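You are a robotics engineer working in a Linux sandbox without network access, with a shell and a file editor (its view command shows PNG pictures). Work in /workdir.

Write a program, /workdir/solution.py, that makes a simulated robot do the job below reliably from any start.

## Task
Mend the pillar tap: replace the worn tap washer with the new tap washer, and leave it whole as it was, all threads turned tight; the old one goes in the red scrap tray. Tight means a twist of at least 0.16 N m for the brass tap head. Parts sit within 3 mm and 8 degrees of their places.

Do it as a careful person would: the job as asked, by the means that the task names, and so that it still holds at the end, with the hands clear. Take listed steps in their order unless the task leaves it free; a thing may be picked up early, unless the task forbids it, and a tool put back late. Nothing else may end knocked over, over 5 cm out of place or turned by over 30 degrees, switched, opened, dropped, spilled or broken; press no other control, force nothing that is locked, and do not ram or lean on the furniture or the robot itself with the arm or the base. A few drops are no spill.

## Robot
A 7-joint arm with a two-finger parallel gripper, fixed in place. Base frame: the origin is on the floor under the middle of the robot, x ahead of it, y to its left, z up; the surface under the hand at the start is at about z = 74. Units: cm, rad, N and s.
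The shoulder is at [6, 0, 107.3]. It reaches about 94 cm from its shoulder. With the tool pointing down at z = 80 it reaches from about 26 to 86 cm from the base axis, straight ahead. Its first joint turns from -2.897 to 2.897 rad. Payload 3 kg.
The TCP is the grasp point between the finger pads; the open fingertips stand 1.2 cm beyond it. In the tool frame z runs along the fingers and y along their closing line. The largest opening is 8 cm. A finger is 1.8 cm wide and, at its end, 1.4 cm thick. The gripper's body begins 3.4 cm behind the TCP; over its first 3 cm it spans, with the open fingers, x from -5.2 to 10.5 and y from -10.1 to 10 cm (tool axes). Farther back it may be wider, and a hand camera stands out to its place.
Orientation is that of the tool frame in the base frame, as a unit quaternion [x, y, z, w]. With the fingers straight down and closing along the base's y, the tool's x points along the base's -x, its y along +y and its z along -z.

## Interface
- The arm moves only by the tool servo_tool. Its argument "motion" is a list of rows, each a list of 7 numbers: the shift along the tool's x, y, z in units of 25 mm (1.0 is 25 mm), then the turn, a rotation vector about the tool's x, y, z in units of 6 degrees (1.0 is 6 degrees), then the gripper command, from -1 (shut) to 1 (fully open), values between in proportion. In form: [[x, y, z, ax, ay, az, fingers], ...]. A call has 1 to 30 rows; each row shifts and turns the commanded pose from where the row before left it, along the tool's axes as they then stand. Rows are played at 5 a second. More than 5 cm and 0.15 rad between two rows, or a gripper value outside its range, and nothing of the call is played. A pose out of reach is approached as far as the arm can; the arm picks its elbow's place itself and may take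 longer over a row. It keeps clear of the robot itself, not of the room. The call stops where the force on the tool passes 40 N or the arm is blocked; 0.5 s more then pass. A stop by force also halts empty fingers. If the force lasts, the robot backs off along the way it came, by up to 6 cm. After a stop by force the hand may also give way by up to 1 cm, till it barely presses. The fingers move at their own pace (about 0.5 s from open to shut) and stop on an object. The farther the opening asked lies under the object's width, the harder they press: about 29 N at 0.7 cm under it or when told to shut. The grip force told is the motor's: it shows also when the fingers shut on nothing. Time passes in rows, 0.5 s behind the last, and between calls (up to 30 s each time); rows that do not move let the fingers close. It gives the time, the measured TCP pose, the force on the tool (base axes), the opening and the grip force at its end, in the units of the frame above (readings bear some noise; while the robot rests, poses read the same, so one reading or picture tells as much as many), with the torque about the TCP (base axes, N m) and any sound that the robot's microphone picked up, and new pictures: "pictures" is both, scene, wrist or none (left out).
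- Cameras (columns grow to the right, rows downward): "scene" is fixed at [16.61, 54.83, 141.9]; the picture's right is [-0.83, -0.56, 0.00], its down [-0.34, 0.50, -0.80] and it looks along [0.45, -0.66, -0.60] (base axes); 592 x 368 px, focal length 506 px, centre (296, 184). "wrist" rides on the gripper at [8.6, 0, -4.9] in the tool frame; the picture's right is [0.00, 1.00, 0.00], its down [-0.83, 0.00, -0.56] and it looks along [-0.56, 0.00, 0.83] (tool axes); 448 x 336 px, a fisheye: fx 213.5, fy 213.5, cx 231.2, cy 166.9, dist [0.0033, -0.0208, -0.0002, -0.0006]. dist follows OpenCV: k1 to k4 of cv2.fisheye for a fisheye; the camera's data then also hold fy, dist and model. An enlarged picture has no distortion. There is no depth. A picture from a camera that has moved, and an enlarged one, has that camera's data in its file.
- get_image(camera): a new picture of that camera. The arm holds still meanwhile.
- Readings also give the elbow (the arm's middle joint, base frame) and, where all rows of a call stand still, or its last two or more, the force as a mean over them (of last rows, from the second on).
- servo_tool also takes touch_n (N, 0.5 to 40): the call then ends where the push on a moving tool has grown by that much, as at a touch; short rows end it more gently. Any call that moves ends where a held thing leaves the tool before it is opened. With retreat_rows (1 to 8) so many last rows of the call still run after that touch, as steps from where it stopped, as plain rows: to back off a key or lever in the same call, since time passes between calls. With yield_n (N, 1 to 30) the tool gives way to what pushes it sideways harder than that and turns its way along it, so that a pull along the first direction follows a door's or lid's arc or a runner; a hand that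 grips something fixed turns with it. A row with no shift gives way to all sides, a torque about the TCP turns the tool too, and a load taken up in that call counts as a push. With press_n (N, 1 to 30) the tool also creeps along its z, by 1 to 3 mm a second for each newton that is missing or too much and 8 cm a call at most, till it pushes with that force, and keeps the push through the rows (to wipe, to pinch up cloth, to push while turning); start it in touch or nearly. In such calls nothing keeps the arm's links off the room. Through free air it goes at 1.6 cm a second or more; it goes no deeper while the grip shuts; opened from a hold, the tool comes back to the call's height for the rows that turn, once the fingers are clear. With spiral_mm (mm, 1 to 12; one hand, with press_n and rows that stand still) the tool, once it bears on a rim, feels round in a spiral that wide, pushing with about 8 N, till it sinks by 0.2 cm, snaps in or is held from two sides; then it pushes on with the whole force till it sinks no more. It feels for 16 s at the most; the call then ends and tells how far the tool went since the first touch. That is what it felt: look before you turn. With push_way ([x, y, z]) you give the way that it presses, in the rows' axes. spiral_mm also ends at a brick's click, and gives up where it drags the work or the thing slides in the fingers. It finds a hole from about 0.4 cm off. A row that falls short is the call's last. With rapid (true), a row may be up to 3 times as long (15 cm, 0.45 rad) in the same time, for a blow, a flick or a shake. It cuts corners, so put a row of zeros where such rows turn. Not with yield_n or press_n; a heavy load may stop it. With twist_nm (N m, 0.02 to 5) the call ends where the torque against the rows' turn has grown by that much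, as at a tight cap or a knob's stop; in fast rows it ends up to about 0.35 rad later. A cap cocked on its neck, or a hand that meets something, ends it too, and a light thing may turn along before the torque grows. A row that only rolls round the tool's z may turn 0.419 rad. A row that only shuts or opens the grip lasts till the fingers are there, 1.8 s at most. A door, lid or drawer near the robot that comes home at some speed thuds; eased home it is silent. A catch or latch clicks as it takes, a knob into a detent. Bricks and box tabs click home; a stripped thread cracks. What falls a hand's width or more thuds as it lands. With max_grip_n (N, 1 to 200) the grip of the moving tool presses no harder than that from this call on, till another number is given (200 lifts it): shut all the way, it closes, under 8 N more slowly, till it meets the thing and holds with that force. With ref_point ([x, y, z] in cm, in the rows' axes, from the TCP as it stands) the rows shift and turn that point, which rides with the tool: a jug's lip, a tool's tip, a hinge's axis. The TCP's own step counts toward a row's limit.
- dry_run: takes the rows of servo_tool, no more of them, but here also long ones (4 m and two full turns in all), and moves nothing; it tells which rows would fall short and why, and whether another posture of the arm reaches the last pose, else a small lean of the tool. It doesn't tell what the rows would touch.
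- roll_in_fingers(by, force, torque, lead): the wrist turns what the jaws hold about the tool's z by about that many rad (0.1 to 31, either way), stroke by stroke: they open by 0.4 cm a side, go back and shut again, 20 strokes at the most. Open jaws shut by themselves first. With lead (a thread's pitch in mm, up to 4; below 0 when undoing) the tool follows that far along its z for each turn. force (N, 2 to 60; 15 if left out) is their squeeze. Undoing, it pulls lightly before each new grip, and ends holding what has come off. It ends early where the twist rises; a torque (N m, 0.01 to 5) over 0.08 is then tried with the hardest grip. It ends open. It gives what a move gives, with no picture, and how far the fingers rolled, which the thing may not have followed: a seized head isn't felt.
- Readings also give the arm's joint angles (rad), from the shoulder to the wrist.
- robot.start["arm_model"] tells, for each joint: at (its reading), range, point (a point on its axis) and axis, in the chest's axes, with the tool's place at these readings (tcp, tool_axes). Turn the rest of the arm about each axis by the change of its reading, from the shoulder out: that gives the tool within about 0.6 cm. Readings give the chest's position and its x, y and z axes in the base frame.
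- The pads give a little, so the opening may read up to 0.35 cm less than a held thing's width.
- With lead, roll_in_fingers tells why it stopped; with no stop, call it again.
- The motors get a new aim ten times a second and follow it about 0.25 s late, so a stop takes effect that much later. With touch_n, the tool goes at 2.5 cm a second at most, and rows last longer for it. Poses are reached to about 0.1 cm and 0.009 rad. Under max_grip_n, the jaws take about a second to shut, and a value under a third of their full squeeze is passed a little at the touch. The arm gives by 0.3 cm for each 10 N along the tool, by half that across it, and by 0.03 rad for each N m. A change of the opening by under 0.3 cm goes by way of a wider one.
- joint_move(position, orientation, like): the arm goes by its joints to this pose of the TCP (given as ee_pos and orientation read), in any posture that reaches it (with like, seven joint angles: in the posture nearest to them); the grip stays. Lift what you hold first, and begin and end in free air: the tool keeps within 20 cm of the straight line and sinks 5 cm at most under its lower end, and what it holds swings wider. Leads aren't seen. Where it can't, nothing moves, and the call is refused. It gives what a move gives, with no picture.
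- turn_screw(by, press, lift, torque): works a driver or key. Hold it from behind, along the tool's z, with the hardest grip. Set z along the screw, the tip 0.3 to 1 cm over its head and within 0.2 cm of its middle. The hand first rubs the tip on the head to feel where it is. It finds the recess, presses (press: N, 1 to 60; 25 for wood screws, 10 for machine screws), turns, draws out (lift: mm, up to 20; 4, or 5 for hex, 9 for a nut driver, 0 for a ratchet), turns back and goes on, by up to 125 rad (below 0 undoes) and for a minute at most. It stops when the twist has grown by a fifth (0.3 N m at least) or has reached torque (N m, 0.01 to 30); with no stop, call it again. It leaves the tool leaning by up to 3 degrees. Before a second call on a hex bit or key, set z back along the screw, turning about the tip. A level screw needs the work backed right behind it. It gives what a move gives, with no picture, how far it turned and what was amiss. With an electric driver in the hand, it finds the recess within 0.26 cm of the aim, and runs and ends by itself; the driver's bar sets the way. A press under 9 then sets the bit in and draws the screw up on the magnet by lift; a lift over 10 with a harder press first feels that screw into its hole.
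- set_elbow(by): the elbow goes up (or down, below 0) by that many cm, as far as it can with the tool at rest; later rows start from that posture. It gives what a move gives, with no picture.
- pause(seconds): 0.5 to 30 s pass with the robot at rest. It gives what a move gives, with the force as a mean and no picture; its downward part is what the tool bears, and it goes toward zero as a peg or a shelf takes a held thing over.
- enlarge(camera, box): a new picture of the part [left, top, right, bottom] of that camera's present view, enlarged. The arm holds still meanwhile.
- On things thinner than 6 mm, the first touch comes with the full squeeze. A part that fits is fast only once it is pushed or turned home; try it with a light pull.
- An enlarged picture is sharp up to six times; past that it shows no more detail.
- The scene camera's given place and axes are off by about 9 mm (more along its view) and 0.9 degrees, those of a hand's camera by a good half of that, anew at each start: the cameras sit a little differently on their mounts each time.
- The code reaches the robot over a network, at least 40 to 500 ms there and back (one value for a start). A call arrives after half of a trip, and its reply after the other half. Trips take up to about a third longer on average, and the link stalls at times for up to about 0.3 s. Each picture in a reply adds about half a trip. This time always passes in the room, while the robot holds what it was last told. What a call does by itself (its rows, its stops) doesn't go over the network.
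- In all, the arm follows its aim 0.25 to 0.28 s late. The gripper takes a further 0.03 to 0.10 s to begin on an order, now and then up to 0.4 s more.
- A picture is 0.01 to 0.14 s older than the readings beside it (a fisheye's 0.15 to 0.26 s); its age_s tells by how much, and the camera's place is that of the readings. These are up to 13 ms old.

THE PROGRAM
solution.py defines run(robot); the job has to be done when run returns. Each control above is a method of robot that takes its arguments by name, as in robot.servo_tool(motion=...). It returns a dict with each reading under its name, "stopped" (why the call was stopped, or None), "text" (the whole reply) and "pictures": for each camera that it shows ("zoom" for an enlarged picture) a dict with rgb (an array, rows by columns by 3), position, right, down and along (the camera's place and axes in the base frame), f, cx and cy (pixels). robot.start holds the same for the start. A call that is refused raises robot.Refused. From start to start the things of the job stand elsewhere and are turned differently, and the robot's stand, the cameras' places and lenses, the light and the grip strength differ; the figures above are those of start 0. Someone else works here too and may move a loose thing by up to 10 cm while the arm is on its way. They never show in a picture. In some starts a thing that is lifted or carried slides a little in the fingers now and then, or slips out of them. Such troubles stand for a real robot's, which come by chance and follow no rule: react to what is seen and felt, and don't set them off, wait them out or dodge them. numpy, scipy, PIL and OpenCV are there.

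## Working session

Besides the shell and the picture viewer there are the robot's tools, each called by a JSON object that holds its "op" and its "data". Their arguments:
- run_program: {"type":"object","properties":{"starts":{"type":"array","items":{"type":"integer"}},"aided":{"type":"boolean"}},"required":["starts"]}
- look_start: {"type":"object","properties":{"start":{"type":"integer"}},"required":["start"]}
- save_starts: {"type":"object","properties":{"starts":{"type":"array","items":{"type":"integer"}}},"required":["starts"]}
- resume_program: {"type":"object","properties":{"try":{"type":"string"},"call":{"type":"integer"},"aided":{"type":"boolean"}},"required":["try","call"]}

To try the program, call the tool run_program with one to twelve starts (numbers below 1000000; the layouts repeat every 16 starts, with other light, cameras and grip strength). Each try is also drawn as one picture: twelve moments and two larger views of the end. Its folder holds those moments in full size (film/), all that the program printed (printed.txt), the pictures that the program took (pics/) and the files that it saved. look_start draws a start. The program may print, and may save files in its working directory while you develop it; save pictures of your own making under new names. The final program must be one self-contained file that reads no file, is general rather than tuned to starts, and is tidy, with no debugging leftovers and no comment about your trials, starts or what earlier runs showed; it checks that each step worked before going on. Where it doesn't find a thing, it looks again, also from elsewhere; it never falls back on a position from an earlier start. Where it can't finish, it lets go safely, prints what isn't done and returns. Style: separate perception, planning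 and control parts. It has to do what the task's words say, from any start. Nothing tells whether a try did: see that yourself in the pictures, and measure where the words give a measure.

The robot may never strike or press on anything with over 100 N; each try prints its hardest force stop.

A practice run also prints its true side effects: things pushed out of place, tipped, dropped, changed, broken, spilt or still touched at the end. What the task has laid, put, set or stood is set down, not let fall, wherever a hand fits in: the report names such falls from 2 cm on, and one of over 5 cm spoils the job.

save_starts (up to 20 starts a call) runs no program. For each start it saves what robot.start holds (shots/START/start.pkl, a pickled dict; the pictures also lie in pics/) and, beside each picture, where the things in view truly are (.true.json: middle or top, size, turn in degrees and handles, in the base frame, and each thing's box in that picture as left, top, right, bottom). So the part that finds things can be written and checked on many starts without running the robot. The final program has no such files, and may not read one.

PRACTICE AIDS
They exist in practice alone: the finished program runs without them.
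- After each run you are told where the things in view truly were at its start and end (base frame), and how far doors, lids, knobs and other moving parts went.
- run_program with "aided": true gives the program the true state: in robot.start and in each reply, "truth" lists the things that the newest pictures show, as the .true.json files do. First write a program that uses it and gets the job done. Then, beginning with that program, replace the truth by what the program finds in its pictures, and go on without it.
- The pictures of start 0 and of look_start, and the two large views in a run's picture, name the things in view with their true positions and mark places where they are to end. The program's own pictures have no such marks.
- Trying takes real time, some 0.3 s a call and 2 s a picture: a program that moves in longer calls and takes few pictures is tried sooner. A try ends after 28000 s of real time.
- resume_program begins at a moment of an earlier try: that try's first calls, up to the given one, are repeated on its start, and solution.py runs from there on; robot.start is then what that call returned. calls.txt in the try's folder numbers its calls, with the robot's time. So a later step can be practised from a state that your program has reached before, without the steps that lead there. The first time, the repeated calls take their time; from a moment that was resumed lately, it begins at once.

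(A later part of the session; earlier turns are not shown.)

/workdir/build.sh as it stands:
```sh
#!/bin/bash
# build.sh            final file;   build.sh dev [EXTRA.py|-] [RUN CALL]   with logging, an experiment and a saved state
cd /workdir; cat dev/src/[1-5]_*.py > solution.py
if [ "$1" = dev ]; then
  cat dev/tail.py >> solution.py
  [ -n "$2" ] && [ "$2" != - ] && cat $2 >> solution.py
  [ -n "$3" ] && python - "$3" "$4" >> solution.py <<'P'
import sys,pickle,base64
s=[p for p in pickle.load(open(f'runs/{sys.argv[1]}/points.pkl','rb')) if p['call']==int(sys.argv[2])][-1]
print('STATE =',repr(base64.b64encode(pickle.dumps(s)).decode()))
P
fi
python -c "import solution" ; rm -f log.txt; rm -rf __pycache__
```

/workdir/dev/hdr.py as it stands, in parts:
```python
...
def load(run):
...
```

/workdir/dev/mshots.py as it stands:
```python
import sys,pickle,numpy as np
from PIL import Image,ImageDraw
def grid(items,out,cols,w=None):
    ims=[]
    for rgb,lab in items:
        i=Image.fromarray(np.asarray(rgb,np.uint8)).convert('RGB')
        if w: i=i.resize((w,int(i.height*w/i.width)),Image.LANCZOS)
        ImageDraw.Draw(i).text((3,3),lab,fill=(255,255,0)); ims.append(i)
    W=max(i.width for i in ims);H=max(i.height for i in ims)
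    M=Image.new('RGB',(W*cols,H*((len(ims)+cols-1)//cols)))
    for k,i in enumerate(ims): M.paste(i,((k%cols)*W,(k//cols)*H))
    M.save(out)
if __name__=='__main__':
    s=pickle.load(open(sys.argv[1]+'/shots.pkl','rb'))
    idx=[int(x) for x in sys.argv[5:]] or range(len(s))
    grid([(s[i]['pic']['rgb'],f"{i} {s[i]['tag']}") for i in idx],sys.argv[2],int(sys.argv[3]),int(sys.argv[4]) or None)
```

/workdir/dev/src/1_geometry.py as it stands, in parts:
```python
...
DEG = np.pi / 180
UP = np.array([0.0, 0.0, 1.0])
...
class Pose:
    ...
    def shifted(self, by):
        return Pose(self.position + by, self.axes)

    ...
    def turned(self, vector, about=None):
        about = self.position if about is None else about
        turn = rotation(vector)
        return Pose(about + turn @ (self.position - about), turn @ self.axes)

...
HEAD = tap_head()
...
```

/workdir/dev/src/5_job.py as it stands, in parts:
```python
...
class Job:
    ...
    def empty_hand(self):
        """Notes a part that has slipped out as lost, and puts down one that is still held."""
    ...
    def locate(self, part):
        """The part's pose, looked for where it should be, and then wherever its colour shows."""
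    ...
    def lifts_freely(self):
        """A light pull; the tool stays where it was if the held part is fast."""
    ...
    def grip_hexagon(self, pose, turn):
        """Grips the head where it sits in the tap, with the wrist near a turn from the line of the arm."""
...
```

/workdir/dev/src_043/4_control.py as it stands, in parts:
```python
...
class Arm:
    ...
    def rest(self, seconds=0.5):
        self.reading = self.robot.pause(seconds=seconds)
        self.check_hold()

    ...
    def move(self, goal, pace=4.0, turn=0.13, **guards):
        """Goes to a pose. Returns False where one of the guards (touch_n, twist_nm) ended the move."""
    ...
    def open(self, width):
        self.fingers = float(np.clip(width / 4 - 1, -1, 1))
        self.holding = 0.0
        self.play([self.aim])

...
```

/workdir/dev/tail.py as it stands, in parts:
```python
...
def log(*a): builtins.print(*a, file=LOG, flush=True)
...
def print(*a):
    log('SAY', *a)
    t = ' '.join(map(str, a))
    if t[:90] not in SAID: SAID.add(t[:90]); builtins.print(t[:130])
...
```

```bash
cd /workdir && cat f.sh; ls runs | grep ^045; for s in 7 8; do echo == $s; grep -n "DROP\|SAY\|STEP" runs/045_start$s/log.txt | head -40; done
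```

```text
#!/bin/bash
sed -n "$2" runs/$1/log.txt | sed "s/stopped in row/row/; s/the force on the tool changed by as much as was.*/touch/; s/ q=.*e=[0-9.]*//; s/ Tz=[-0-9.]*//; s/  */ /g" | grep -v "n=1 p\|every row is in" | cut -c1-${3:-150}
045_start0
045_start10
045_start11
045_start3
045_start7
045_start8
== 7
44:STEP take the handle off POINT call=58 t=71.4
75:STEP take the head out POINT call=96 t=130.6
160:DROP tap head off share 0 call 184
161:SAY While trying to take the head out: let go
162:STEP take the head out POINT call=184 t=273.1
187:SAY While trying to take the head out: the part slid in the fingers
188:STEP take the head out POINT call=212 t=322.9
214:SAY While trying to take the head out: the part slid in the fingers
215:STEP take the head out POINT call=240 t=364.2
240:SAY While trying to take the head out: the part slid in the fingers
241:STEP take the head out POINT call=267 t=406.2
266:SAY While trying to take the head out: the part slid in the fingers
267:STEP take the head out POINT call=294 t=447.9
295:DROP tap head off share 0 call 325
296:SAY While trying to take the head out: let go
297:STEP take the head out POINT call=325 t=495.4
319:SAY While trying to take the head out: the part slid in the fingers
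320:STEP take the head out POINT call=350 t=537.1
344:SAY While trying to take the head out: the part slid in the fingers
345:STEP take the head out POINT call=376 t=578.4
368:SAY While trying to take the head out: the part slid in the fingers
369:STEP take the head out POINT call=401 t=618.1
393:SAY While trying to take the head out: the fingers didn't shut on the tap head
394:STEP take the head out POINT call=427 t=655.5
417:SAY While trying to take the head out: the part slid in the fingers
418:STEP take the head out POINT call=452 t=692.4
427:DROP tap head off share 0 call 462
428:SAY While trying to take the head out: let go
429:STEP take the head out POINT call=462 t=706.7
452:SAY While trying to take the head out: the part slid in the fingers
453:STEP take the head out POINT call=488 t=750.1
492:STEP put the worn washer in the scrap tray POINT call=534 t=818.9
523:STEP put the new washer in POINT call=573 t=879.5
531:SAY While trying to put the new washer in: the new washer has moved
532:STEP put the new washer in POINT call=585 t=897.2
605:STEP screw the head in tight POINT call=676 t=1045.8
701:STEP push the handle on POINT call=783 t=1226.6
734:STEP see that the worn washer is still in the tray POINT call=824 t=1287.6
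740:STEP see that the worn washer is still in the tray POINT call=833 t=1302.5
742:SAY The tap is mended.
== 8
44:STEP take the handle off POINT call=58 t=59.0
76:STEP take the head out POINT call=97 t=109.9
157:DROP tap head off share 0 call 181
158:SAY While trying to take the head out: let go
159:STEP take the head out POINT call=181 t=231.7
180:SAY While trying to take the head out: the part slid in the fingers
181:STEP take the head out POINT call=205 t=271.6
205:SAY While trying to take the head out: the part slid in the fingers
206:STEP take the head out POINT call=231 t=304.7
230:SAY While trying to take the head out: the part slid in the fingers
231:STEP take the head out POINT call=257 t=338.8
260:DROP tap head off share 0 call 289
261:SAY While trying to take the head out: let go
262:STEP take the head out POINT call=289 t=381.2
282:SAY While trying to take the head out: the part slid in the fingers
283:STEP take the head out POINT call=312 t=415.2
311:DROP tap head off share 0 call 343
312:SAY While trying to take the head out: let go
313:STEP take the head out POINT call=343 t=456.1
332:SAY While trying to take the head out: the part slid in the fingers
333:STEP take the head out POINT call=365 t=489.4
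372:STEP put the worn washer in the scrap tray POINT call=411 t=548.7
404:STEP put the new washer in POINT call=451 t=599.5
433:STEP screw the head in tight POINT call=488 t=648.8
520:STEP push the handle on POINT call=586 t=796.3
538:SAY While trying to push the handle on: the part slipped out of the fingers
539:STEP push the handle on POINT call=608 t=822.9
591:SAY While trying to push the handle on: the part slipped out of the fingers
592:STEP push the handle on POINT call=672 t=909.5
629:STEP see that the worn washer is still in the tray POINT call=718 t=964.4
635:STEP see that the worn washer is still in the tray POINT call=727 t=975.8
637:SAY The tap is mended.
```

```bash
cd /workdir && sed -n '118,160p;172,296p' runs/045_start7/log.txt | sed "s/stopped in row/row/; s/the force on the tool changed by as much as was.*/touch/; s/ q=.*e=[0-9.]*//; s/  */ /g" | grep -v "every row is in" | cut -c1-170
```

```text
 142 n=16 p=[66.76 9.07 85.57] a=[133.7 0.2 -0.2] F=[4.7, -0.1, -1.3] Tz=-0.01 w=2.97 g=31.1 
 143 n=5 {'touch_n': 4.5} p=[66.76 9.07 85.57] a=[133.7 0.2 -0.2] F=[0.3, 0.2, 0.2] Tz=-0.05 w=2.97 g=30.9 row 3: touch
 144 n=1 p=[66.77 9.07 85.57] a=[134.2 0. 0. ] F=[1.6, 1.9, 0.2] Tz=0.0 w=2.97 g=30.7 
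 145 n=1 p=[66.72 8.97 85.6 ] a=[134.1 -0.2 0.3] F=[0.9, -1.1, -0.9] Tz=-0.02 w=4.39 g=0.0 
 146 n=8 p=[66.9 8.91 85.58] a=[-46.4 0.2 -0.3] F=[0.4, 0.2, -0.8] Tz=0.02 w=4.39 g=0.0 
 147 n=1 p=[66.89 8.89 85.63] a=[-46. 0.2 -0.3] F=[-0.7, -0.8, -0.5] Tz=0.01 w=4.39 g=0.0 
 148 n=1 p=[66.78 9. 85.54] a=[-46. 0.1 -0.3] F=[0.4, 0.5, -0.1] Tz=0.0 w=4.39 g=0.0 
 149 n=3 {'max_grip_n': 60} p=[66.8 8.99 85.53] a=[-46.1 -0.2 -0.2] F=[1.8, 0.9, 0.7] Tz=0.0 w=2.99 g=30.4 
 150 n=16 p=[66.76 9.03 85.61] a=[137.1 -0. -0.1] F=[5.8, 1.7, -3.2] Tz=-0.01 w=2.99 g=31.4 
 151 n=5 {'touch_n': 4.5} p=[66.76 9.03 85.61] a=[137.3 -0. -0.1] F=[2.3, 2.4, 0.2] Tz=-0.01 w=2.99 g=30.7 row 5: touch
 152 n=1 p=[66.76 9.04 85.61] a=[136.9 0. 0. ] F=[1.7, 4.1, 0.6] Tz=0.02 w=2.99 g=31.1 
 153 n=1 p=[66.77 9.03 85.61] a=[137. 0. 0.] F=[0.7, -0.3, -0.1] Tz=-0.02 w=4.36 g=0.1 
 154 n=8 p=[66.7 8.92 85.67] a=[-44. -0.1 -0.3] F=[0.1, 0.3, -0.5] Tz=0.01 w=4.36 g=0.1 
 155 n=1 p=[66.68 8.92 85.69] a=[-43.4 -0.1 -0.2] F=[1.3, -0.8, -0.7] Tz=-0.04 w=4.36 g=0.0 
 156 n=1 p=[66.77 8.99 85.68] a=[-43.5 -0.1 -0.2] F=[-0.4, 0.5, -0.5] Tz=0.02 w=4.36 g=0.0 
 157 n=3 {'max_grip_n': 60} p=[66.81 9.01 85.71] a=[-43.3 -0.1 -0.1] F=[4.4, 1.4, 0.4] Tz=-0.04 w=2.99 g=31.2 
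 158 n=1 p=[66.81 9.01 85.71] a=[-43.3 -0.1 -0.1] F=[4.2, 1.7, 0.4] Tz=-0.02 w=2.99 g=30.7 
 159 n=5 {'touch_n': 4.5} p=[66.81 9.01 85.71] a=[-43.3 -0.1 -0.2] F=[0.7, 0.5, -0.2] Tz=0.02 w=2.99 g=31.4 row 5: touch
 160 n=1 p=[66.81 9.01 85.71] a=[-43.3 -0.1 -0.1] F=[1.2, 2.3, -0.3] Tz=-0.01 w=2.99 g=30.9 
 161 n=3 p=[66.82 9.03 85.72] a=[-12.9 0.1 -0. ] F=[4.7, 4.8, 0.8] Tz=0.0 w=2.99 g=31.1 
 162 n=5 {'touch_n': 4.5} p=[66.82 9.03 85.72] a=[-12.9 0.1 -0. ] F=[2.6, 3.0, 0.0] Tz=0.01 w=2.99 g=30.6 row 4: touch
 163 n=1 p=[66.82 9.03 85.72] a=[-12.4 0.1 -0. ] F=[6.1, 4.4, -0.2] Tz=-0.06 w=2.99 g=30.5 
 164 n=3 p=[66.83 9.04 85.74] a=[17.9 0. 0. ] F=[5.6, 6.3, -0.6] Tz=0.01 w=2.99 g=30.6 
 165 n=5 {'touch_n': 4.5} p=[66.83 9.04 85.74] a=[17.9 0. 0. ] F=[0.8, 3.1, 0.3] Tz=0.0 w=2.99 g=31.1 row 5: touch
 166 n=1 p=[66.83 9.03 85.74] a=[17.9 0. 0. ] F=[6.2, 6.1, 0.6] Tz=-0.01 w=2.99 g=31.1 
 167 n=3 p=[66.82 9.05 85.75] a=[48.2 0. 0. ] F=[2.8, 6.4, 0.6] Tz=-0.01 w=2.99 g=30.7 
 168 n=5 {'touch_n': 4.5} p=[66.82 9.05 85.75] a=[48.3 0. 0. ] F=[6.8, 4.8, 0.4] Tz=-0.05 w=2.99 g=30.4 row 3: touch
 169 n=1 p=[66.82 9.05 85.75] a=[48.4 0. 0. ] F=[7.8, 8.0, -0.6] Tz=-0.01 w=2.99 g=30.9 
 170 n=3 p=[66.8 9.06 85.77] a=[78.9 -0.2 -0.1] F=[7.6, 8.8, 0.0] Tz=0.01 w=2.99 g=31.0 
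 171 n=5 {'touch_n': 4.5} p=[66.8 9.06 85.77] a=[78.9 -0.2 -0.1] F=[0.8, 2.2, 1.0] Tz=-0.02 w=2.99 g=31.4 row 3: touch
 172 n=1 p=[66.8 9.06 85.77] a=[78.9 -0.2 -0.1] F=[4.9, 1.9, -0.6] Tz=-0.01 w=2.99 g=31.0 
 173 n=3 p=[66.78 9.05 85.78] a=[109.3 -0.2 -0.3] F=[2.4, 5.1, -0.1] Tz=0.03 w=2.99 g=31.0 
 174 n=5 {'touch_n': 4.5} p=[66.78 9.06 85.78] a=[109.3 -0.2 -0.3] F=[1.6, 3.4, 0.7] Tz=0.0 w=2.99 g=31.1 row 2: touch
 175 n=1 p=[66.78 9.06 85.78] a=[109.4 -0.1 -0.2] F=[6.3, 6.0, -0.3] Tz=-0.01 w=2.99 g=31.2 
 176 n=3 p=[66.75 9. 85.79] a=[139.8 -0.1 0. ] F=[1.5, 3.9, 1.0] Tz=-0.02 w=2.99 g=31.4 
 177 n=5 {'touch_n': 4.5} p=[66.75 9.01 85.98] a=[139.9 -0. 0.3] F=[2.6, 4.3, -3.1] Tz=-0.01 w=2.99 g=30.9 
 178 n=7 p=[66.68 8.84 88.16] a=[139.8 0. 0.4] F=[-0.6, 0.2, -2.0] Tz=0.02 w=2.99 g=31.3 
 179 n=2 p=[66.71 8.85 89.71] a=[139.8 0. 0.4] F=[-0.2, 0.3, -2.3] Tz=0.02 w=2.99 g=31.3 
 181 n=1 p=[66.71 8.85 89.69] a=[139.8 0. 0.4] F=[0.1, -0.8, -2.4] Tz=0.0 w=2.99 g=31.0 
 182 n=1 p=[66.72 8.85 89.74] a=[139.8 0.3 0.9] F=[0.9, -0.9, -1.7] Tz=0.01 w=2.99 g=31.0 
 183 n=1 p=[66.82 8.8 89.69] a=[139.8 0. 0.4] F=[0.3, -0.2, -0.2] Tz=0.02 w=3.46 g=0.1 
DROP tap head off share 0 call 184
 198 n=1 p=[66.74 9.01 92.18] a=[-48.2 0. -0.3] F=[0.4, -0.3, 0.1] Tz=0.01 w=4.37 g=0.0 
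 199 n=3 p=[66.71 8.89 90.7 ] a=[-48.2 0. -0.3] F=[0.3, -0.3, -0.3] Tz=0.02 w=4.37 g=0.1 
 200 n=1 p=[66.72 8.9 90.73] a=[-48.2 0. -0.3] F=[0.4, -0.2, -0.4] Tz=0.0 w=4.37 g=0.0 
 201 n=1 p=[66.73 9. 90.73] a=[-48.2 0. -0.3] F=[0.0, 0.3, -0.3] Tz=0.02 w=4.37 g=0.1 
 202 n=1 p=[66.84 8.98 90.83] a=[-48.2 -0.2 0.2] F=[-0.5, 0.6, 0.1] Tz=0.0 w=4.37 g=0.0 
 203 n=13 {'touch_n': 5} p=[66.87 8.82 85.73] a=[-48.2 -0.2 0.2] F=[-0.4, 0.3, 0.1] Tz=0.03 w=4.37 g=0.0 
 204 n=1 p=[66.87 8.85 85.7 ] a=[-48.2 -0.2 0.2] F=[0.8, -0.5, 1.2] Tz=0.0 w=4.37 g=0.1 
 205 n=1 p=[66.87 8.85 85.7 ] a=[-48.2 -0.2 0.2] F=[0.5, 0.8, -0.2] Tz=0.01 w=4.37 g=0.1 
 206 n=1 p=[66.71 8.98 85.82] a=[-47.5 0.3 0. ] F=[-0.4, 0.1, -0.2] Tz=0.02 w=4.37 g=0.1 
 207 n=1 p=[66.74 8.98 85.68] a=[-48.2 0.2 0.1] F=[0.3, -0.3, -0.1] Tz=0.01 w=4.37 g=0.1 
 208 n=3 {'max_grip_n': 60} p=[66.77 9.07 85.78] a=[-48.3 0. 0.1] F=[2.2, 2.0, 1.2] Tz=-0.05 w=2.98 g=31.0 
 209 n=1 p=[66.77 9.07 85.78] a=[-48.3 0. 0.1] F=[2.0, 2.1, 0.8] Tz=-0.03 w=2.98 g=30.7 
 210 n=5 {'touch_n': 4.5} p=[66.77 9.07 85.78] a=[-48.3 0.2 0.1] F=[-0.6, 0.0, -1.0] Tz=-0.01 w=2.98 g=31.2 row 4: touch
 211 n=1 p=[66.77 9.07 85.78] a=[-47.8 0.1 -0. ] F=[2.0, 4.2, 0.0] Tz=-0.02 w=2.98 g=30.6 
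 212 n=3 p=[66.86 9.01 85.78] a=[-17.9 -0.3 -0.2] F=[2.6, 4.5, 0.4] Tz=-0.3 w=3.43 g=30.8 
SAY While trying to take the head out: the part slid in the fingers
STEP take the head out POINT call=212 t=322.9
 213 n=5 {'touch_n': 4.5} p=[66.86 9.01 85.78] a=[-17.8 -0.4 -0.2] F=[2.5, 2.7, -0.4] Tz=-0.22 w=3.43 g=30.9 row 3: touch
 214 n=1 p=[66.85 9.01 85.78] a=[-17.1 0.1 -0. ] F=[4.8, 4.4, 0.2] Tz=-0.22 w=3.43 g=30.8 
 215 n=1 p=[66.85 9.01 85.78] a=[-17.1 0.1 -0. ] F=[0.0, -0.4, -0.6] Tz=-0.01 w=4.82 g=0.0 
 216 n=4 p=[66.62 8.92 91.5 ] a=[-17.1 0.2 -0. ] F=[0.3, 0.5, -0.5] Tz=0.01 w=4.82 g=0.0 
 217 n=1 p=[66.75 8.99 92.41] a=[-17.1 0.1 -0. ] F=[-0.4, 0.4, -0.2] Tz=0.03 w=4.82 g=0.0 
 218 n=5 p=[65.43 10.47 92.35] a=[-51.8 0.1 0.1] F=[-0.8, 0.0, 0.2] Tz=-0.01 w=4.82 g=0.0 
 219 n=1 p=[65.44 10.45 92.34] a=[-51.7 0. 0.1] F=[-0.5, 0.2, 1.0] Tz=-0.03 w=7.99 g=0.0 
 222 n=13 p=[65.09 7.72 92.48] a=[38.3 0.1 0. ] F=[0.1, -0.1, -0.3] Tz=0.04 w=7.99 g=0.0 
ESTt tap head at call 224 [66.75 8.97 82.6 ] err=[-0.05 -0.03 0. ] tilt=0.1/0 dyaw=0.2 match=0.95 0.7s
 225 n=1 p=[65.09 7.73 92.49] a=[38.3 0.1 0. ] F=[-0.5, -0.5, 0.8] Tz=0.02 w=7.99 g=0.0 
 226 n=12 p=[66.65 8.8 92.41] a=[-46.4 0.1 -0. ] F=[0.3, -0.5, -0.1] Tz=-0.06 w=7.99 g=0.0 
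 227 n=1 p=[66.65 8.8 92.4 ] a=[-46.3 0.1 -0. ] F=[0.4, -0.8, 0.4] Tz=-0.01 w=4.4 g=0.1 
 228 n=3 p=[66.58 8.82 90.94] a=[-46.3 0.1 -0. ] F=[0.1, 0.3, 0.2] Tz=-0.01 w=4.4 g=0.2 
 229 n=1 p=[66.59 8.91 90.85] a=[-46.3 0.1 -0. ] F=[0.1, 0.2, -1.3] Tz=0.04 w=4.4 g=0.0 
 230 n=1 p=[66.63 9.02 90.86] a=[-46.8 0.1 -0. ] F=[-0.1, -0.3, 0.6] Tz=0.01 w=4.4 g=0.0 
 231 n=1 p=[66.77 8.99 90.75] a=[-46.8 0.1 -0. ] F=[0.5, 0.1, -0.2] Tz=0.01 w=4.4 g=0.0 
 232 n=13 {'touch_n': 5} p=[66.87 8.98 85.76] a=[-46.8 0.1 -0. ] F=[0.5, -0.5, 0.1] Tz=0.03 w=4.4 g=0.1 
 233 n=1 p=[66.84 8.98 85.73] a=[-46.8 0.1 -0. ] F=[0.2, 0.7, -0.4] Tz=0.04 w=4.4 g=0.0 
 234 n=1 p=[66.85 8.98 85.73] a=[-46.8 0.1 -0. ] F=[0.5, -0.4, -0.5] Tz=-0.02 w=4.4 g=0.0 
 235 n=1 p=[66.77 9.02 85.74] a=[-46.8 0.1 -0. ] F=[-0.8, 0.3, 0.0] Tz=-0.02 w=4.4 g=0.0 
 236 n=3 {'max_grip_n': 60} p=[66.81 9.06 85.73] a=[-46.9 0.1 -0. ] F=[2.2, 1.5, 0.4] Tz=-0.08 w=3.0 g=30.9 
 237 n=1 p=[66.81 9.06 85.73] a=[-46.9 0.1 -0. ] F=[2.3, 2.0, 0.2] Tz=-0.02 w=3.0 g=30.5 
 238 n=5 {'touch_n': 4.5} p=[66.81 9.06 85.73] a=[-46.9 0.1 -0. ] F=[0.7, 1.6, 0.1] Tz=-0.04 w=3.0 g=30.9 row 2: touch
 239 n=1 p=[66.8 9.06 85.73] a=[-46.9 0.1 -0. ] F=[5.5, 5.2, 0.3] Tz=-0.09 w=3.0 g=30.8 
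 240 n=3 p=[66.67 9.06 85.73] a=[-17. -0.3 0.1] F=[0.9, 3.1, 0.0] Tz=-0.28 w=3.44 g=31.1 
SAY While trying to take the head out: the part slid in the fingers
STEP take the head out POINT call=240 t=364.2
 241 n=5 {'touch_n': 4.5} p=[66.67 9.05 85.73] a=[-16.9 -0.2 0.1] F=[2.2, 2.4, 0.3] Tz=-0.08 w=3.44 g=30.7 row 3: touch
 242 n=1 p=[66.68 9.05 85.73] a=[-16.2 -0. -0.2] F=[0.5, 4.4, 0.0] Tz=-0.21 w=3.44 g=30.5 
 243 n=1 p=[66.68 9.05 85.74] a=[-16.2 -0. -0.2] F=[-0.5, 0.3, -0.2] Tz=0.01 w=4.81 g=0.2 
 244 n=4 p=[66.82 8.65 91.32] a=[-15.7 -0.1 -0.2] F=[0.2, -0.5, -0.2] Tz=0.0 w=4.81 g=0.0 
 245 n=1 p=[66.65 8.71 92.19] a=[-15.7 -0.1 -0.2] F=[0.0, 0.3, 0.7] Tz=-0.01 w=4.81 g=0.1 
 246 n=4 p=[64.65 8.53 92.16] a=[ 8.3 -0.2 -0.2] F=[-0.9, -1.1, -0.2] Tz=-0.03 w=4.81 g=0.1 
 247 n=1 p=[64.66 8.55 92.16] a=[ 8. -0.2 -0.2] F=[0.6, 0.4, 0.7] Tz=-0.01 w=8.03 g=0.1 
 250 n=13 p=[67.01 6.9 92.13] a=[98.2 0.2 0.1] F=[0.5, -0.2, 0.1] Tz=0.01 w=8.03 g=0.0 
ESTt tap head at call 252 [66.77 8.95 82.61] err=[-0.04 -0.04 0.01] tilt=0.2/0 dyaw=-0.9 match=0.95 0.6s
 253 n=1 p=[66.92 6.97 92.27] a=[98.2 0.2 0.1] F=[0.2, 0.1, 0.0] Tz=0.0 w=8.03 g=0.0 
 254 n=20 p=[66.83 8.79 92.33] a=[-47.5 -0.1 -0.3] F=[0.8, 0.2, 0.5] Tz=0.0 w=8.03 g=0.1 
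 255 n=1 p=[66.83 8.78 92.33] a=[-47.4 -0.1 -0.2] F=[0.3, 0.4, -0.2] Tz=0.01 w=4.36 g=0.1 
 256 n=3 p=[66.79 8.69 90.74] a=[-47.4 -0.1 -0.3] F=[-0.4, 0.4, 0.3] Tz=0.0 w=4.36 g=0.2 
 257 n=1 p=[66.73 8.87 90.77] a=[-47.9 -0.2 -0.2] F=[0.4, -0.4, 0.1] Tz=-0.01 w=4.36 g=0.0 
 258 n=1 p=[66.83 8.95 90.76] a=[-47.9 0.2 0.2] F=[-0.5, -0.7, 0.2] Tz=0.02 w=4.36 g=0.1 
 259 n=1 p=[66.78 8.98 90.92] a=[-47.9 0.1 0.2] F=[0.7, 0.1, -0.2] Tz=-0.02 w=4.36 g=0.0 
 260 n=13 {'touch_n': 5} p=[66.73 8.81 85.84] a=[-47.9 0.1 0.2] F=[-0.6, 0.1, -0.8] Tz=-0.01 w=4.36 g=0.0 
 261 n=1 p=[66.73 8.82 85.85] a=[-47.9 0.1 0.2] F=[-0.4, -0.1, -0.9] Tz=-0.02 w=4.36 g=0.1 
 262 n=1 p=[66.75 8.94 85.81] a=[-47.9 -0.1 -0.3] F=[-0.5, 0.6, -0.4] Tz=-0.01 w=4.36 g=0.0 
 263 n=3 {'max_grip_n': 60} p=[66.85 8.99 85.84] a=[-47.8 -0.2 -0.2] F=[3.8, 1.9, -1.0] Tz=0.04 w=3.0 g=31.0 
 264 n=1 p=[66.85 8.99 85.84] a=[-47.8 -0.2 -0.2] F=[4.7, 1.9, 0.9] Tz=0.0 w=3.0 g=31.0 
 265 n=5 {'touch_n': 4.5} p=[66.85 8.99 85.84] a=[-47.8 -0.2 -0.2] F=[0.3, -0.2, 0.1] Tz=-0.02 w=3.0 g=31.1 row 4: touch
 266 n=1 p=[66.85 8.99 85.84] a=[-48.2 -0.1 0. ] F=[6.4, -0.6, -0.2] Tz=0.01 w=3.0 g=30.5 
 267 n=3 p=[66.69 9.06 85.83] a=[-17.8 -0. -0.1] F=[-0.8, 0.4, 0.7] Tz=-0.17 w=3.44 g=31.8 
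SAY While trying to take the head out: the part slid in the fingers
STEP take the head out POINT call=267 t=406.2
 268 n=5 {'touch_n': 4.5} p=[66.69 9.06 85.83] a=[-17.9 0. 0. ] F=[-0.7, -0.9, -0.7] Tz=-0.05 w=3.42 g=30.8 row 3: touch
 269 n=1 p=[66.7 9.06 85.83] a=[-17.6 0.1 -0. ] F=[-2.6, 2.3, 1.9] Tz=-0.23 w=3.42 g=30.5 
 270 n=1 p=[66.7 9.06 85.83] a=[-17.6 0.1 -0. ] F=[-0.1, -0.1, -0.4] Tz=0.04 w=4.85 g=0.0 
 271 n=4 p=[66.71 8.83 91.44] a=[-17.1 0.1 -0. ] F=[-1.0, 1.0, 0.1] Tz=0.01 w=4.85 g=0.1 
 272 n=1 p=[66.84 8.94 92.32] a=[-17.1 0.1 -0. ] F=[0.5, -0.4, -0.1] Tz=-0.03 w=4.85 g=0.1 
 273 n=5 p=[65.52 10.55 92.15] a=[-52. 0.1 0.1] F=[0.4, -0.2, 0.1] Tz=0.01 w=4.85 g=0.1 
 274 n=1 p=[65.51 10.56 92.15] a=[-51.7 0. 0.1] F=[-0.5, 0.5, 0.1] Tz=0.02 w=8.02 g=0.1 
 277 n=13 p=[65.07 7.8 92.23] a=[38.2 0.1 0. ] F=[-0.3, -0.3, 0.7] Tz=-0.01 w=8.02 g=0.0 
ESTt tap head at call 279 [66.76 8.96 82.61] err=[-0.04 -0.04 0.01] tilt=0.1/0 dyaw=0.4 match=0.95 0.8s
 280 n=1 p=[65.09 7.81 92.32] a=[37.9 0.1 0.1] F=[0.4, -0.2, -0.1] Tz=-0.01 w=8.02 g=0.1 
 281 n=12 p=[66.87 8.87 92.34] a=[-46.4 0.2 0.2] F=[0.3, -0.2, -0.9] Tz=-0.01 w=8.02 g=0.1 
 282 n=1 p=[66.87 8.86 92.35] a=[-46.2 0.2 0.2] F=[0.5, -0.1, -0.1] Tz=-0.03 w=4.38 g=0.1 
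 283 n=3 p=[66.78 8.87 90.74] a=[-46.2 0.2 0.2] F=[0.0, 0.0, -0.4] Tz=-0.02 w=4.38 g=0.0 
 284 n=1 p=[66.82 8.93 90.8 ] a=[-46.5 0. 0. ] F=[0.2, -0.3, 1.1] Tz=0.0 w=4.38 g=0.0 
 285 n=13 {'touch_n': 5} p=[66.77 8.86 85.81] a=[-46.5 0. 0. ] F=[-0.1, 0.4, 0.9] Tz=-0.03 w=4.38 g=0.0 
 286 n=1 p=[66.78 8.87 85.83] a=[-46.5 0. 0. ] F=[-0.4, 0.1, -0.4] Tz=0.01 w=4.38 g=0.1 
 287 n=1 p=[66.69 8.92 85.72] a=[-46.5 0. 0. ] F=[-0.7, -0.4, -0.2] Tz=0.03 w=4.38 g=0.0 
 288 n=1 p=[66.7 8.99 85.73] a=[-46.5 0. 0. ] F=[0.1, 0.2, 0.1] Tz=0.0 w=4.38 g=0.0 
 289 n=1 p=[66.7 8.98 85.73] a=[-46.5 0. 0. ] F=[-0.2, 0.3, -0.3] Tz=0.0 w=4.38 g=0.1 
 290 n=3 {'max_grip_n': 60} p=[66.81 8.99 85.76] a=[-46.7 -0.1 0. ] F=[1.7, 1.5, -0.1] Tz=-0.07 w=2.95 g=31.1 
 291 n=1 p=[66.81 8.99 85.76] a=[-46.7 -0.1 0. ] F=[2.2, 0.6, 0.2] Tz=-0.07 w=2.95 g=30.1 
 292 n=5 {'touch_n': 4.5} p=[66.81 8.99 85.76] a=[-46.7 0. 0. ] F=[0.6, 1.4, -0.3] Tz=-0.09 w=2.95 g=30.6 row 5: touch
 293 n=1 p=[66.81 8.99 85.76] a=[-46.7 0. 0. ] F=[0.2, 0.7, -0.8] Tz=-0.12 w=2.95 g=31.4 
 294 n=3 p=[66.69 9.04 85.8 ] a=[-16.1 -0.2 0. ] F=[-0.2, -0.8, -0.1] Tz=-0.17 w=3.45 g=31.0 
SAY While trying to take the head out: the part slid in the fingers
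STEP take the head out POINT call=294 t=447.9
 295 n=5 {'touch_n': 4.5} p=[66.68 9.04 85.78] a=[-16.1 -0.1 0. ] F=[0.3, 0.3, 0.1] Tz=0.03 w=3.45 g=31.1 row 3: touch
 296 n=1 p=[66.72 9. 85.79] a=[-16.1 0. 0. ] F=[-0.9, 1.1, 0.1] Tz=0.02 w=3.45 g=30.7 
 297 n=1 p=[66.79 8.91 85.81] a=[-16.1 0. 0. ] F=[0.5, 0.0, 0.2] Tz=0.0 w=4.81 g=0.1 
 298 n=4 p=[66.67 8.91 91.24] a=[-16.1 -0.1 0.1] F=[-0.1, 1.3, -0.3] Tz=0.0 w=4.81 g=0.1 
 299 n=1 p=[66.7 8.94 92.22] a=[-16.1 0. 0. ] F=[-0.7, 1.1, -1.2] Tz=0.02 w=4.81 g=0.0 
 300 n=1 p=[64.86 9.69 92.09] a=[-22.3 -0.2 0.3] F=[0.0, 0.2, 0.2] Tz=0.0 w=4.81 g=0.0 
 301 n=1 p=[64.88 9.71 92.08] a=[-22.3 0.4 0. ] F=[0.6, 0.9, 0.4] Tz=-0.01 w=8.03 g=0.0 
 304 n=13 p=[66.09 7.1 92.2 ] a=[67.8 0.1 0.3] F=[-0.4, 0.0, 0.3] Tz=0.01 w=8.03 g=0.0 
ESTt tap head at call 306 [66.78 8.93 82.58] err=[-0.02 -0.07 -0.02] tilt=0.1/0 dyaw=-8.4 match=0.94 0.7s
 307 n=1 p=[66.08 7.11 92.22] a=[67.6 0.1 0.3] F=[0.2, 0.2, 0.2] Tz=-0.02 w=8.03 g=0.0 
 308 n=17 p=[66.88 8.97 92.23] a=[-55.8 0.2 -0.1] F=[0.8, 0.5, 0.4] Tz=0.0 w=8.03 g=0.0 
 309 n=1 p=[66.89 8.89 92.19] a=[-55.5 0.1 -0.2] F=[-1.1, 0.3, 0.9] Tz=-0.01 w=4.4 g=0.1 
 310 n=3 p=[66.88 8.79 90.64] a=[-55.5 0.3 -0.2] F=[0.0, 0.3, -0.1] Tz=0.0 w=4.4 g=0.0 
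 311 n=1 p=[66.86 8.93 90.77] a=[-55.2 0. 0. ] F=[-0.2, 0.8, 0.3] Tz=0.04 w=4.4 g=0.1 
 312 n=1 p=[66.85 8.91 90.74] a=[-55.3 0. 0. ] F=[-0.1, -0.9, -0.9] Tz=-0.01 w=4.4 g=0.1 
 313 n=1 p=[66.74 8.93 90.88] a=[-55.3 0. 0. ] F=[0.2, -0.5, 1.2] Tz=0.04 w=4.4 g=0.2 
 314 n=13 {'touch_n': 5} p=[66.73 8.96 85.77] a=[-55.3 0. 0. ] F=[-0.2, -0.9, -0.3] Tz=0.0 w=4.4 g=0.0 
 315 n=1 p=[66.72 8.95 85.75] a=[-55.3 0. 0. ] F=[-0.3, -0.2, 0.0] Tz=0.01 w=4.4 g=0.0 
 316 n=3 {'max_grip_n': 60} p=[66.75 9. 85.8 ] a=[-55.5 -0.1 0.3] F=[2.0, 1.8, 0.5] Tz=-0.02 w=2.98 g=31.4 
 317 n=1 p=[66.75 9. 85.8 ] a=[-55.5 -0.1 0.3] F=[2.3, 2.1, 1.0] Tz=-0.01 w=2.98 g=30.6 
 318 n=5 {'touch_n': 4.5} p=[66.75 8.98 86.16] a=[-55.5 -0. 0.2] F=[-0.5, 0.4, -1.4] Tz=0.01 w=2.98 g=30.8 
 319 n=7 p=[66.8 8.99 88.36] a=[-55.5 0. 0.3] F=[-0.5, 0.2, -2.1] Tz=-0.01 w=2.98 g=31.1 
 320 n=2 p=[66.64 8.87 89.73] a=[-55.5 0. 0.3] F=[0.2, 0.6, -2.0] Tz=-0.01 w=2.98 g=31.1 
 322 n=1 p=[66.66 8.89 89.77] a=[-55.5 0. 0.3] F=[-0.3, 0.6, -2.4] Tz=0.02 w=2.98 g=30.7 
 323 n=1 p=[66.65 8.91 89.83] a=[-55.4 0.9 0. ] F=[0.3, -0.5, -2.2] Tz=0.02 w=2.98 g=30.8 
 324 n=1 p=[66.69 8.95 89.85] a=[-55.5 0.2 -0.1] F=[-0.3, 0.3, -0.1] Tz=0.01 w=3.37 g=0.1 
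DROP tap head off share 0 call 325
SAY While trying to take the head out: let go
```

```bash
cd /workdir && cat > dev/x_bind.py <<'E'
def EXPERIMENT(job):
    arm = job.arm
    job.empty_hand()
    pose = job.locate(HEAD)
    tool = job.grip_hexagon(pose, -40 * DEG)
    log('free?', job.lifts_freely())
    arm.holding = 0
    for k in range(40):
        if abs(arm.reading['wrist_torque'][2]) < 0.33:
            arm.move(arm.aim.turned(1.5 * DEG * UP))
        else:
            arm.rest(1.0); log('rest', arm.reading['wrist_torque'], arm.width)
        if k % 8 == 7:
            f = job.lifts_freely(); log('free?', f)
            if f: break
    arm.open(5); arm.move(arm.aim.shifted(6 * UP))
E
bash build.sh dev dev/x_bind.py 045_start7 184; sed -n 180,186p runs/045_start7/calls.txt | cut -c1-120
```

```text
180 267.6 s dry_run
181 268.6 s servo_tool
182 269.7 s servo_tool
183 271.2 s servo_tool
184 273.1 s pause
185 274.3 s servo_tool
186 280.3 s servo_tool
```

{"op": "resume_program", "data": {"try": "045_start7", "call": 184, "aided": true}}

```text
start 7: the program ran to its end; ended at 338 s after 44 calls; force stops 0; side effects: none; picture: runs/046_start7/film.png
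truly, at the start (base frame, cm): new tap washer middle [53.0, 17.7, 75.7], turned -16.0 degrees; brass tap head middle [66.8, 9.0, 85.1], turned -90.0 degrees; cross handle middle [66.8, 9.0, 88.2], turned -90.0 degrees; scrap tray top [49.8, 1.2, 74.4], turned -117.0 degrees; red scrap tray middle [49.8, 1.2, 74.9], turned -117.0 degrees
truly, at the end (base frame, cm): new tap washer middle [53.0, 17.7, 75.7], turned -16.0 degrees; brass tap head middle [66.8, 9.0, 85.7], turned -33.0 degrees; cross handle middle [60.8, 27.0, 75.0], turned -96.0 degrees; scrap tray top [49.8, 1.2, 74.4], turned -117.0 degrees; tap leaflet middle [85.3, 12.4, 87.3], turned -86.0 degrees; red scrap tray middle [49.8, 1.2, 74.9], turned -117.0 degrees; trap body middle [68.2, -24.5, 77.6], turned 0.0 degrees; red seal middle [56.8, -25.5, 74.6], turned -90.0 degrees
```

```bash
cd /workdir; sed "s/stopped in row/row/; s/the force on the tool changed by as much as was.*/touch/; s/ q=.*e=[0-9.]*//; s/  */ /g" runs/046_start7/log.txt | grep -v "every row is in" | cut -c1-170 | tail -50
```

```text
STEP POINT call=184 t=267.0
 185 n=1 p=[66.64 8.85 93.06] a=[139.8 0.3 0. ] F=[0.3, 0.2, 0.3] Tz=-0.01 w=3.5 g=0.1 
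 186 n=26 p=[65.56 10.25 93.08] a=[-52.5 0.2 -0.2] F=[-0.3, -0.3, -0.1] Tz=0.0 w=3.5 g=0.0 
 187 n=1 p=[65.56 10.25 93.08] a=[-52.4 0.2 -0.2] F=[-0.1, -0.1, -0.2] Tz=0.0 w=7.99 g=0.0 
 189 n=1 p=[65.49 10.37 93.06] a=[-52.5 0. -0.3] F=[0.1, -0.9, -0.5] Tz=-0.02 w=7.99 g=0.0 
 190 n=1 p=[65.5 10.38 91.69] a=[-52.5 -0.1 -0.1] F=[-0.2, 0.2, -0.3] Tz=-0.01 w=7.99 g=0.0 
 193 n=13 p=[65.1 7.67 91.62] a=[37.9 0.2 -0.2] F=[0.1, -0.2, 0.4] Tz=-0.01 w=7.99 g=0.1 
ESTs tap head at call 195 [66.75 8.95 82.56] err=[-0.04 -0.04 -0.04] tilt=0.1/0 dyaw=-0.1 match=0.95 6.1s
 196 n=1 p=[65.1 7.68 92.3 ] a=[37.7 0.2 -0.2] F=[0.3, -0.6, -0.3] Tz=-0.01 w=7.99 g=0.0 
 197 n=8 p=[66.86 8.93 92.21] a=[-20.2 0.3 -0.1] F=[-0.6, 0.2, -0.3] Tz=0.01 w=7.99 g=0.1 
 198 n=1 p=[66.83 8.94 92.25] a=[-20.1 0.2 -0.2] F=[0.3, 0.6, -1.0] Tz=0.0 w=4.38 g=0.0 
 199 n=3 p=[66.76 8.87 90.78] a=[-20.1 0.2 -0.2] F=[0.5, -0.1, 0.5] Tz=0.02 w=4.38 g=0.0 
 200 n=1 p=[66.77 8.85 90.78] a=[-20.1 0.2 -0.2] F=[-0.3, -0.2, -0.3] Tz=0.01 w=4.38 g=0.1 
 201 n=1 p=[66.72 8.99 90.74] a=[-20. -0.4 -0.1] F=[-0.7, 0.5, 0.0] Tz=0.03 w=4.38 g=0.0 
 202 n=13 {'touch_n': 5} p=[66.69 8.97 85.74] a=[-20. -0.4 -0.1] F=[0.6, -0.3, -0.7] Tz=-0.03 w=4.38 g=0.1 
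 203 n=1 p=[66.69 8.98 85.69] a=[-20. -0.4 -0.1] F=[-0.8, 0.1, -0.9] Tz=0.01 w=4.38 g=0.2 
 204 n=1 p=[66.77 8.96 85.67] a=[-20. 0.2 -0.2] F=[0.4, 1.1, 0.4] Tz=0.01 w=4.38 g=0.1 
 205 n=3 {'max_grip_n': 60} p=[66.82 9.03 85.68] a=[-20. 0.2 -0.2] F=[2.4, 2.8, 0.8] Tz=0.0 w=2.97 g=31.0 
 206 n=5 {'touch_n': 4.5} p=[66.82 9.03 85.68] a=[-20. 0.2 -0.2] F=[1.4, 3.4, -0.7] Tz=-0.01 w=2.97 g=31.0 row 3: touch
 207 n=1 p=[66.82 9.03 85.68] a=[-19.9 -0.2 -0.1] F=[7.0, 3.6, 0.6] Tz=0.04 w=2.97 g=30.8 
free? False
 208 n=1 p=[66.82 9.03 85.68] a=[-18.8 -0.2 0. ] F=[7.2, 4.6, -0.2] Tz=-0.03 w=2.97 g=31.1 
 209 n=1 p=[66.82 9.03 85.68] a=[-17.7 -0.2 0. ] F=[4.4, 4.1, 0.6] Tz=-0.32 w=2.97 g=30.7 
 210 n=1 p=[66.8 9.04 85.68] a=[-17. -0.5 0.1] F=[4.3, 5.8, -0.1] Tz=-0.82 w=2.98 g=31.0 
rest [0.02, -0.02, -0.78] 2.98
rest [0.03, -0.02, -0.75] 2.98
rest [0.0, -0.03, -0.79] 2.98
rest [0.0, -0.03, -0.73] 2.98
rest [-0.03, -0.07, -0.72] 2.98
 216 n=5 {'touch_n': 4.5} p=[66.77 9.01 85.69] a=[-16.2 -0.6 0.2] F=[2.6, 2.0, -0.7] Tz=-0.01 w=2.97 g=30.9 row 4: touch
 217 n=1 p=[66.79 9.01 85.71] a=[-15.1 0. 0.1] F=[6.1, 3.6, 0.3] Tz=0.03 w=2.97 g=31.3 
free? False
 218 n=1 p=[66.8 8.99 85.71] a=[-13.3 0.1 0.2] F=[3.8, 6.5, -0.2] Tz=0.01 w=2.97 g=31.5 
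 219 n=1 p=[66.81 8.99 85.69] a=[-11.6 0.2 0.1] F=[3.3, 3.7, -0.3] Tz=-0.06 w=2.97 g=31.1 
 220 n=1 p=[66.8 8.98 85.69] a=[-10.4 0.1 0.3] F=[3.7, 5.9, -0.4] Tz=0.01 w=2.97 g=30.9 
 221 n=1 p=[66.81 8.99 85.69] a=[-8.8 0.2 -0. ] F=[3.7, 6.4, 0.0] Tz=0.0 w=2.97 g=30.9 
 222 n=1 p=[66.82 8.99 85.69] a=[-7.3 0.4 0.2] F=[2.0, 4.2, 0.0] Tz=0.03 w=2.97 g=31.8 
 223 n=1 p=[66.81 9. 85.69] a=[-5.7 0.2 -0.1] F=[1.8, 3.5, 0.0] Tz=0.03 w=2.97 g=31.3 
 224 n=1 p=[66.82 8.99 85.69] a=[-4.4 0.2 0.3] F=[2.7, 3.7, 1.7] Tz=-0.03 w=2.97 g=30.5 
 225 n=1 p=[66.79 9.01 85.68] a=[-2.7 0. 0. ] F=[3.7, 3.3, 0.6] Tz=0.0 w=2.97 g=31.4 
 226 n=5 {'touch_n': 4.5} p=[66.65 8.82 86.14] a=[-2.9 0.3 -0.2] F=[-0.6, 0.9, -2.2] Tz=0.0 w=2.97 g=30.6 
free? True
 227 n=1 p=[66.67 8.82 86.18] a=[-2.9 0.3 -0.2] F=[0.2, 0.4, 0.6] Tz=-0.02 w=4.96 g=0.0 
 228 n=2 p=[66.77 8.97 92.24] a=[-3. 0.3 -0.2] F=[-0.4, -0.5, 0.1] Tz=-0.03 w=4.96 g=0.0 
```

```bash
cd /workdir && cat dev/hdr.py dev/cases.py | head -120; ls shots | head -30; python - <<'P'
import json,glob
for f in sorted(glob.glob('shots/*/pics/*scene*.true.json'))[:40]:
    d=json.load(open(f))
    L=d if isinstance(d,list) else d.get('things',d)
    print(f.split('/')[1], [(t['name'],t.get('yaw')) for t in L if 'head' in t['name'] or 'handle' in t['name'] or t['name'].endswith('tap')])
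P
```

```text
import sys,pickle,glob,numpy as np
sys.path.insert(0,'/workdir/dev')
exec(''.join(open(f).read() for f in sorted(glob.glob('/workdir/dev/src/[1-3]_*.py'))))
from mshots import grid
np.set_printoptions(precision=2, suppress=True, linewidth=220)
NAMES = {HANDLE: ('cross handle', 45), HEAD: ('brass tap head', 90), WORN: ('worn tap washer', 0), NEW: ('new tap washer', 0)}
def load(run):
    d=sorted(glob.glob(f'/workdir/runs/{run}*'),key=len)[0]
    S=pickle.load(open(d+'/shots.pkl','rb')); P=pickle.load(open(d+'/points.pkl','rb'))[-1]
    for s in S:
        cam='scene' if 'scene' in s['tag'] else 'wrist'
        s['view']=View(s['pic'],P['hues'][cam],Pose(*P['mount']) if cam=='wrist' else Pose([0,0,0]))
        s['call']=int(s['tag'].split()[0])
        if s.get('p') is not None: s['tool']=Pose(s['p'],Rotation.from_quat(s['q']).as_matrix())
    for s in S:
        if 'tool' in s and 'scene' not in s['tag']: s['view'].mark_hand(s['tool'],s.get('w',0.0))
    return S,P
def overlay(s,part=None,pose=None,colour=None):
    rgb=np.array(s['pic']['rgb'],np.uint8).copy(); v=s['view']
    if colour:
        m=v.mask(colour).astype(np.uint8); c,_=cv2.findContours(m,cv2.RETR_LIST,cv2.CHAIN_APPROX_NONE); cv2.drawContours(rgb,c,-1,(255,0,255),1)
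    if pose is not None:
        m=v.draw(part.showing(colour,pose) if colour in part.looks else part.pieces,pose).astype(np.uint8); c,_=cv2.findContours(m,cv2.RETR_LIST,cv2.CHAIN_APPROX_NONE); cv2.drawContours(rgb,c,-1,(255,255,0),1)
    return rgb,s['tag']
def bench_of(P):
    b=Bench.__new__(Bench); N={p.name:p for p in NAMES}; Q=lambda p: None if p is None else Pose(*p)
    b.tap=Q(P['tap']); b.table=b.tap.z; b.tray=Q(P['tray']); b.parts={N[k]:Q(v) for k,v in P['parts'].items()}; b.clutter=P['clutter'].astype(float); b.spares=P.get('spares',[])
    if 'covered' in P: b.covered=P['covered']
    else:
        c=np.zeros((54,240),bool); o=b.clutter-b.tap.position
        c[np.hypot(o[:,0],o[:,1]).round().astype(int)-1,np.round(np.arctan2(o[:,1],o[:,0])*240/2/np.pi).astype(int)%240]=True; b.covered=c
    return b
def outline(rgb,mask,col):
    c,_=cv2.findContours(mask.astype(np.uint8),cv2.RETR_LIST,cv2.CHAIN_APPROX_NONE); cv2.drawContours(rgb,c,-1,col,1); return rgb
import json
from PIL import Image
def pics(run,kind='',lo=0,hi=10**6):
    d=glob.glob(f'/workdir/runs/{run}*')[0]; out=[]
    for f in sorted(glob.glob(d+'/pics/*.png'),key=lambda f:int(f.split('/')[-1].split('_')[0])):
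        n=int(f.split('/')[-1].split('_')[0])
        if kind in f.split('/')[-1] and lo<=n<=hi:
            p=json.load(open(f[:-3]+'json')); p['rgb']=np.array(Image.open(f).convert('RGB')); p['n']=n; out.append(p)
    return out
def plain(run):
    """views (by picture number), mount and bench of a run without logging"""
    ps=pics(run); d=glob.glob(f'/workdir/runs/{run}*')[0]
    kind={int(f.split('/')[-1].split('_')[0]):f.split('_')[-1][:-4] for f in glob.glob(d+'/pics/*.png')}
    w=[p for p in ps if 'dist' in p]; hue=table_hue(w[0]['rgb']); I=Pose([0,0,0])
    V={p['n']:View(p,hue,I) for p in ps if 'dist' in p or kind[p['n']]=='zoom'}
    for p in ps:
        if p['n'] in V and ('dist' in p or kind[p['n']]=='zoom'): V[p['n']].rgb=p['rgb']
    ns=sorted(V); iz=[i for i,n in enumerate(ns) if V[n].fisheye is None][0]
    views=[V[n] for n in ns[iz-3:iz]]; cap=find_cap(views); S=[]
    for n in ns[iz:iz+10]:
        px=cap_pixel(V[n],at_height(cap,89.15))
        if px is not None: S.append((V[n],px))
    m,cap,mis=calibrate(S,cap); m,cap,mis=calibrate(S,cap)
    for v in V.values(): v.remount(m)
    foot=cap-CAP_TOP*UP; views=[V[ns[1]]]+views
    return V,m,Bench(standing(foot,find_spout(views,foot)),views),views
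ON_TOOL=None
def tool_of(v,run_on_tool): return v.told@run_on_tool.inverse()
exec(open('/workdir/dev/hdr.py').read())
import time
def views_of(c):
    P=c['P']; out=[]
    for pic,p,q,w in c['pics']:
        v=View(pic,P['hues']['wrist'],Pose(*P['mount'])); v.mark_hand(Pose(p,Rotation.from_quat(q).as_matrix()),w); v.rgb=np.array(pic['rgb'],np.uint8); out.append(v)
    return out
def err(c,part,pose):
    K=c['K']
    return 'None' if pose is None else f"err={pose.place(part.middle)-K['centre']} tilt={pose.tilt/DEG:.0f}/{K['tilt']} dyaw={wrapped(pose.yaw-(K['yaw']+NAMES[part][1])*DEG,part.symmetry)/DEG:.0f}"
0
1
10
11
12
13
14
15
2
3
4
5
6
7
8
9
0 [('brass tap head', -90.0), ('cross handle', -90.0)]
1 [('brass tap head', -90.0), ('cross handle', -90.0)]
10 [('brass tap head', -45.0), ('cross handle', -45.0)]
11 [('brass tap head', -45.0), ('cross handle', -45.0)]
12 [('brass tap head', -45.0), ('cross handle', -45.0)]
13 [('brass tap head', -45.0), ('cross handle', -45.0)]
14 [('brass tap head', -45.0), ('cross handle', -45.0)]
15 [('brass tap head', -45.0), ('cross handle', -45.0)]
2 [('brass tap head', -45.0), ('cross handle', -45.0)]
3 [('brass tap head', -45.0), ('cross handle', -45.0)]
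4 [('brass tap head', -45.0), ('cross handle', -45.0)]
5 [('brass tap head', -90.0), ('cross handle', -90.0)]
6 [('brass tap head', -45.0), ('cross handle', -45.0)]
7 [('brass tap head', -90.0), ('cross handle', -90.0)]
8 [('brass tap head', -45.0), ('cross handle', -45.0)]
9 [('brass tap head', -45.0), ('cross handle', -45.0)]
```

```bash
cd /workdir && grep -h "ESTt tap head" runs/0[3-4]*/log.txt | grep "dyaw" | sed 's/.*tilt=\([0-9.]*\)\/\([0-9.]*\) dyaw=\([-0-9.]*\) match=\([0-9.]*\).*/\1 \2 \3 \4/' | awk '$2<3{d=$3<0?-$3:$3; b=d<2?"<2":d<4?"2-4":d<8?"4-8":">8"; c[b]++} END{for(k in c) print k,c[k]}'; grep "ESTt tap head" runs/0[2-4]*/log.txt | grep dyaw | awk '{for(i=1;i<=NF;i++) if($i ~ /^dyaw=/){split($i,a,"="); d=a[2]<0?-a[2]:a[2]; if(d>4) print}}' | grep "/0 " | cut -c1-170 | head -40
```

```text
>8 13
<2 204
2-4 16
runs/045_start0/log.txt:ESTt tap head at call 248 [66.76  9.11 82.55] err=[-0.04  0.09 -0.05] tilt=0.3/0 dyaw=22.2 match=0.93 0.6s
runs/045_start0/log.txt:ESTt tap head at call 299 [66.78  9.11 82.61] err=[-0.05  0.09  0.01] tilt=0.7/0 dyaw=22.4 match=0.93 0.5s
runs/045_start0/log.txt:ESTt tap head at call 395 [66.78  9.11 82.59] err=[-0.04  0.09 -0.01] tilt=0.5/0 dyaw=20.2 match=0.93 0.5s
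runs/045_start0/log.txt:ESTt tap head at call 438 [66.79  9.06 82.56] err=[-0.03  0.07 -0.04] tilt=0.4/0 dyaw=27.2 match=0.88 0.5s
runs/045_start0/log.txt:ESTt tap head at call 456 [66.79  9.09 82.57] err=[-0.04  0.09 -0.03] tilt=0.5/0 dyaw=26.9 match=0.88 0.5s
runs/045_start0/log.txt:ESTt tap head at call 473 [66.77  9.09 82.58] err=[-0.05  0.08 -0.02] tilt=0.5/0 dyaw=19.1 match=0.93 0.4s
runs/045_start0/log.txt:ESTt tap head at call 520 [66.81  9.07 82.58] err=[-0.03  0.08 -0.02] tilt=0.7/0 dyaw=22.2 match=0.88 0.4s
runs/045_start0/log.txt:ESTt tap head at call 653 [66.79  9.1  82.6 ] err=[-0.04  0.09 -0.  ] tilt=0.6/0 dyaw=29.4 match=0.88 0.4s
runs/045_start0/log.txt:ESTt tap head at call 750 [66.79  9.11 82.57] err=[-0.04  0.1  -0.03] tilt=0.4/0 dyaw=23.0 match=0.92 0.4s
runs/045_start0/log.txt:ESTt tap head at call 770 [66.78  9.1  82.6 ] err=[-0.04  0.09 -0.  ] tilt=0.5/0 dyaw=22.5 match=0.93 0.4s
runs/045_start7/log.txt:ESTt tap head at call 306 [66.78  8.93 82.58] err=[-0.02 -0.07 -0.02] tilt=0.1/0 dyaw=-8.4 match=0.94 0.7s
runs/045_start7/log.txt:ESTt tap head at call 413 [66.75  8.95 82.62] err=[-0.04 -0.04  0.02] tilt=0.1/0 dyaw=28.6 match=0.93 0.4s
runs/045_start8/log.txt:ESTt tap head at call 269 [51.46 49.99 82.62] err=[-0.04 -0.1   0.02] tilt=0.2/0 dyaw=-12.4 match=0.92 0.9s
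```

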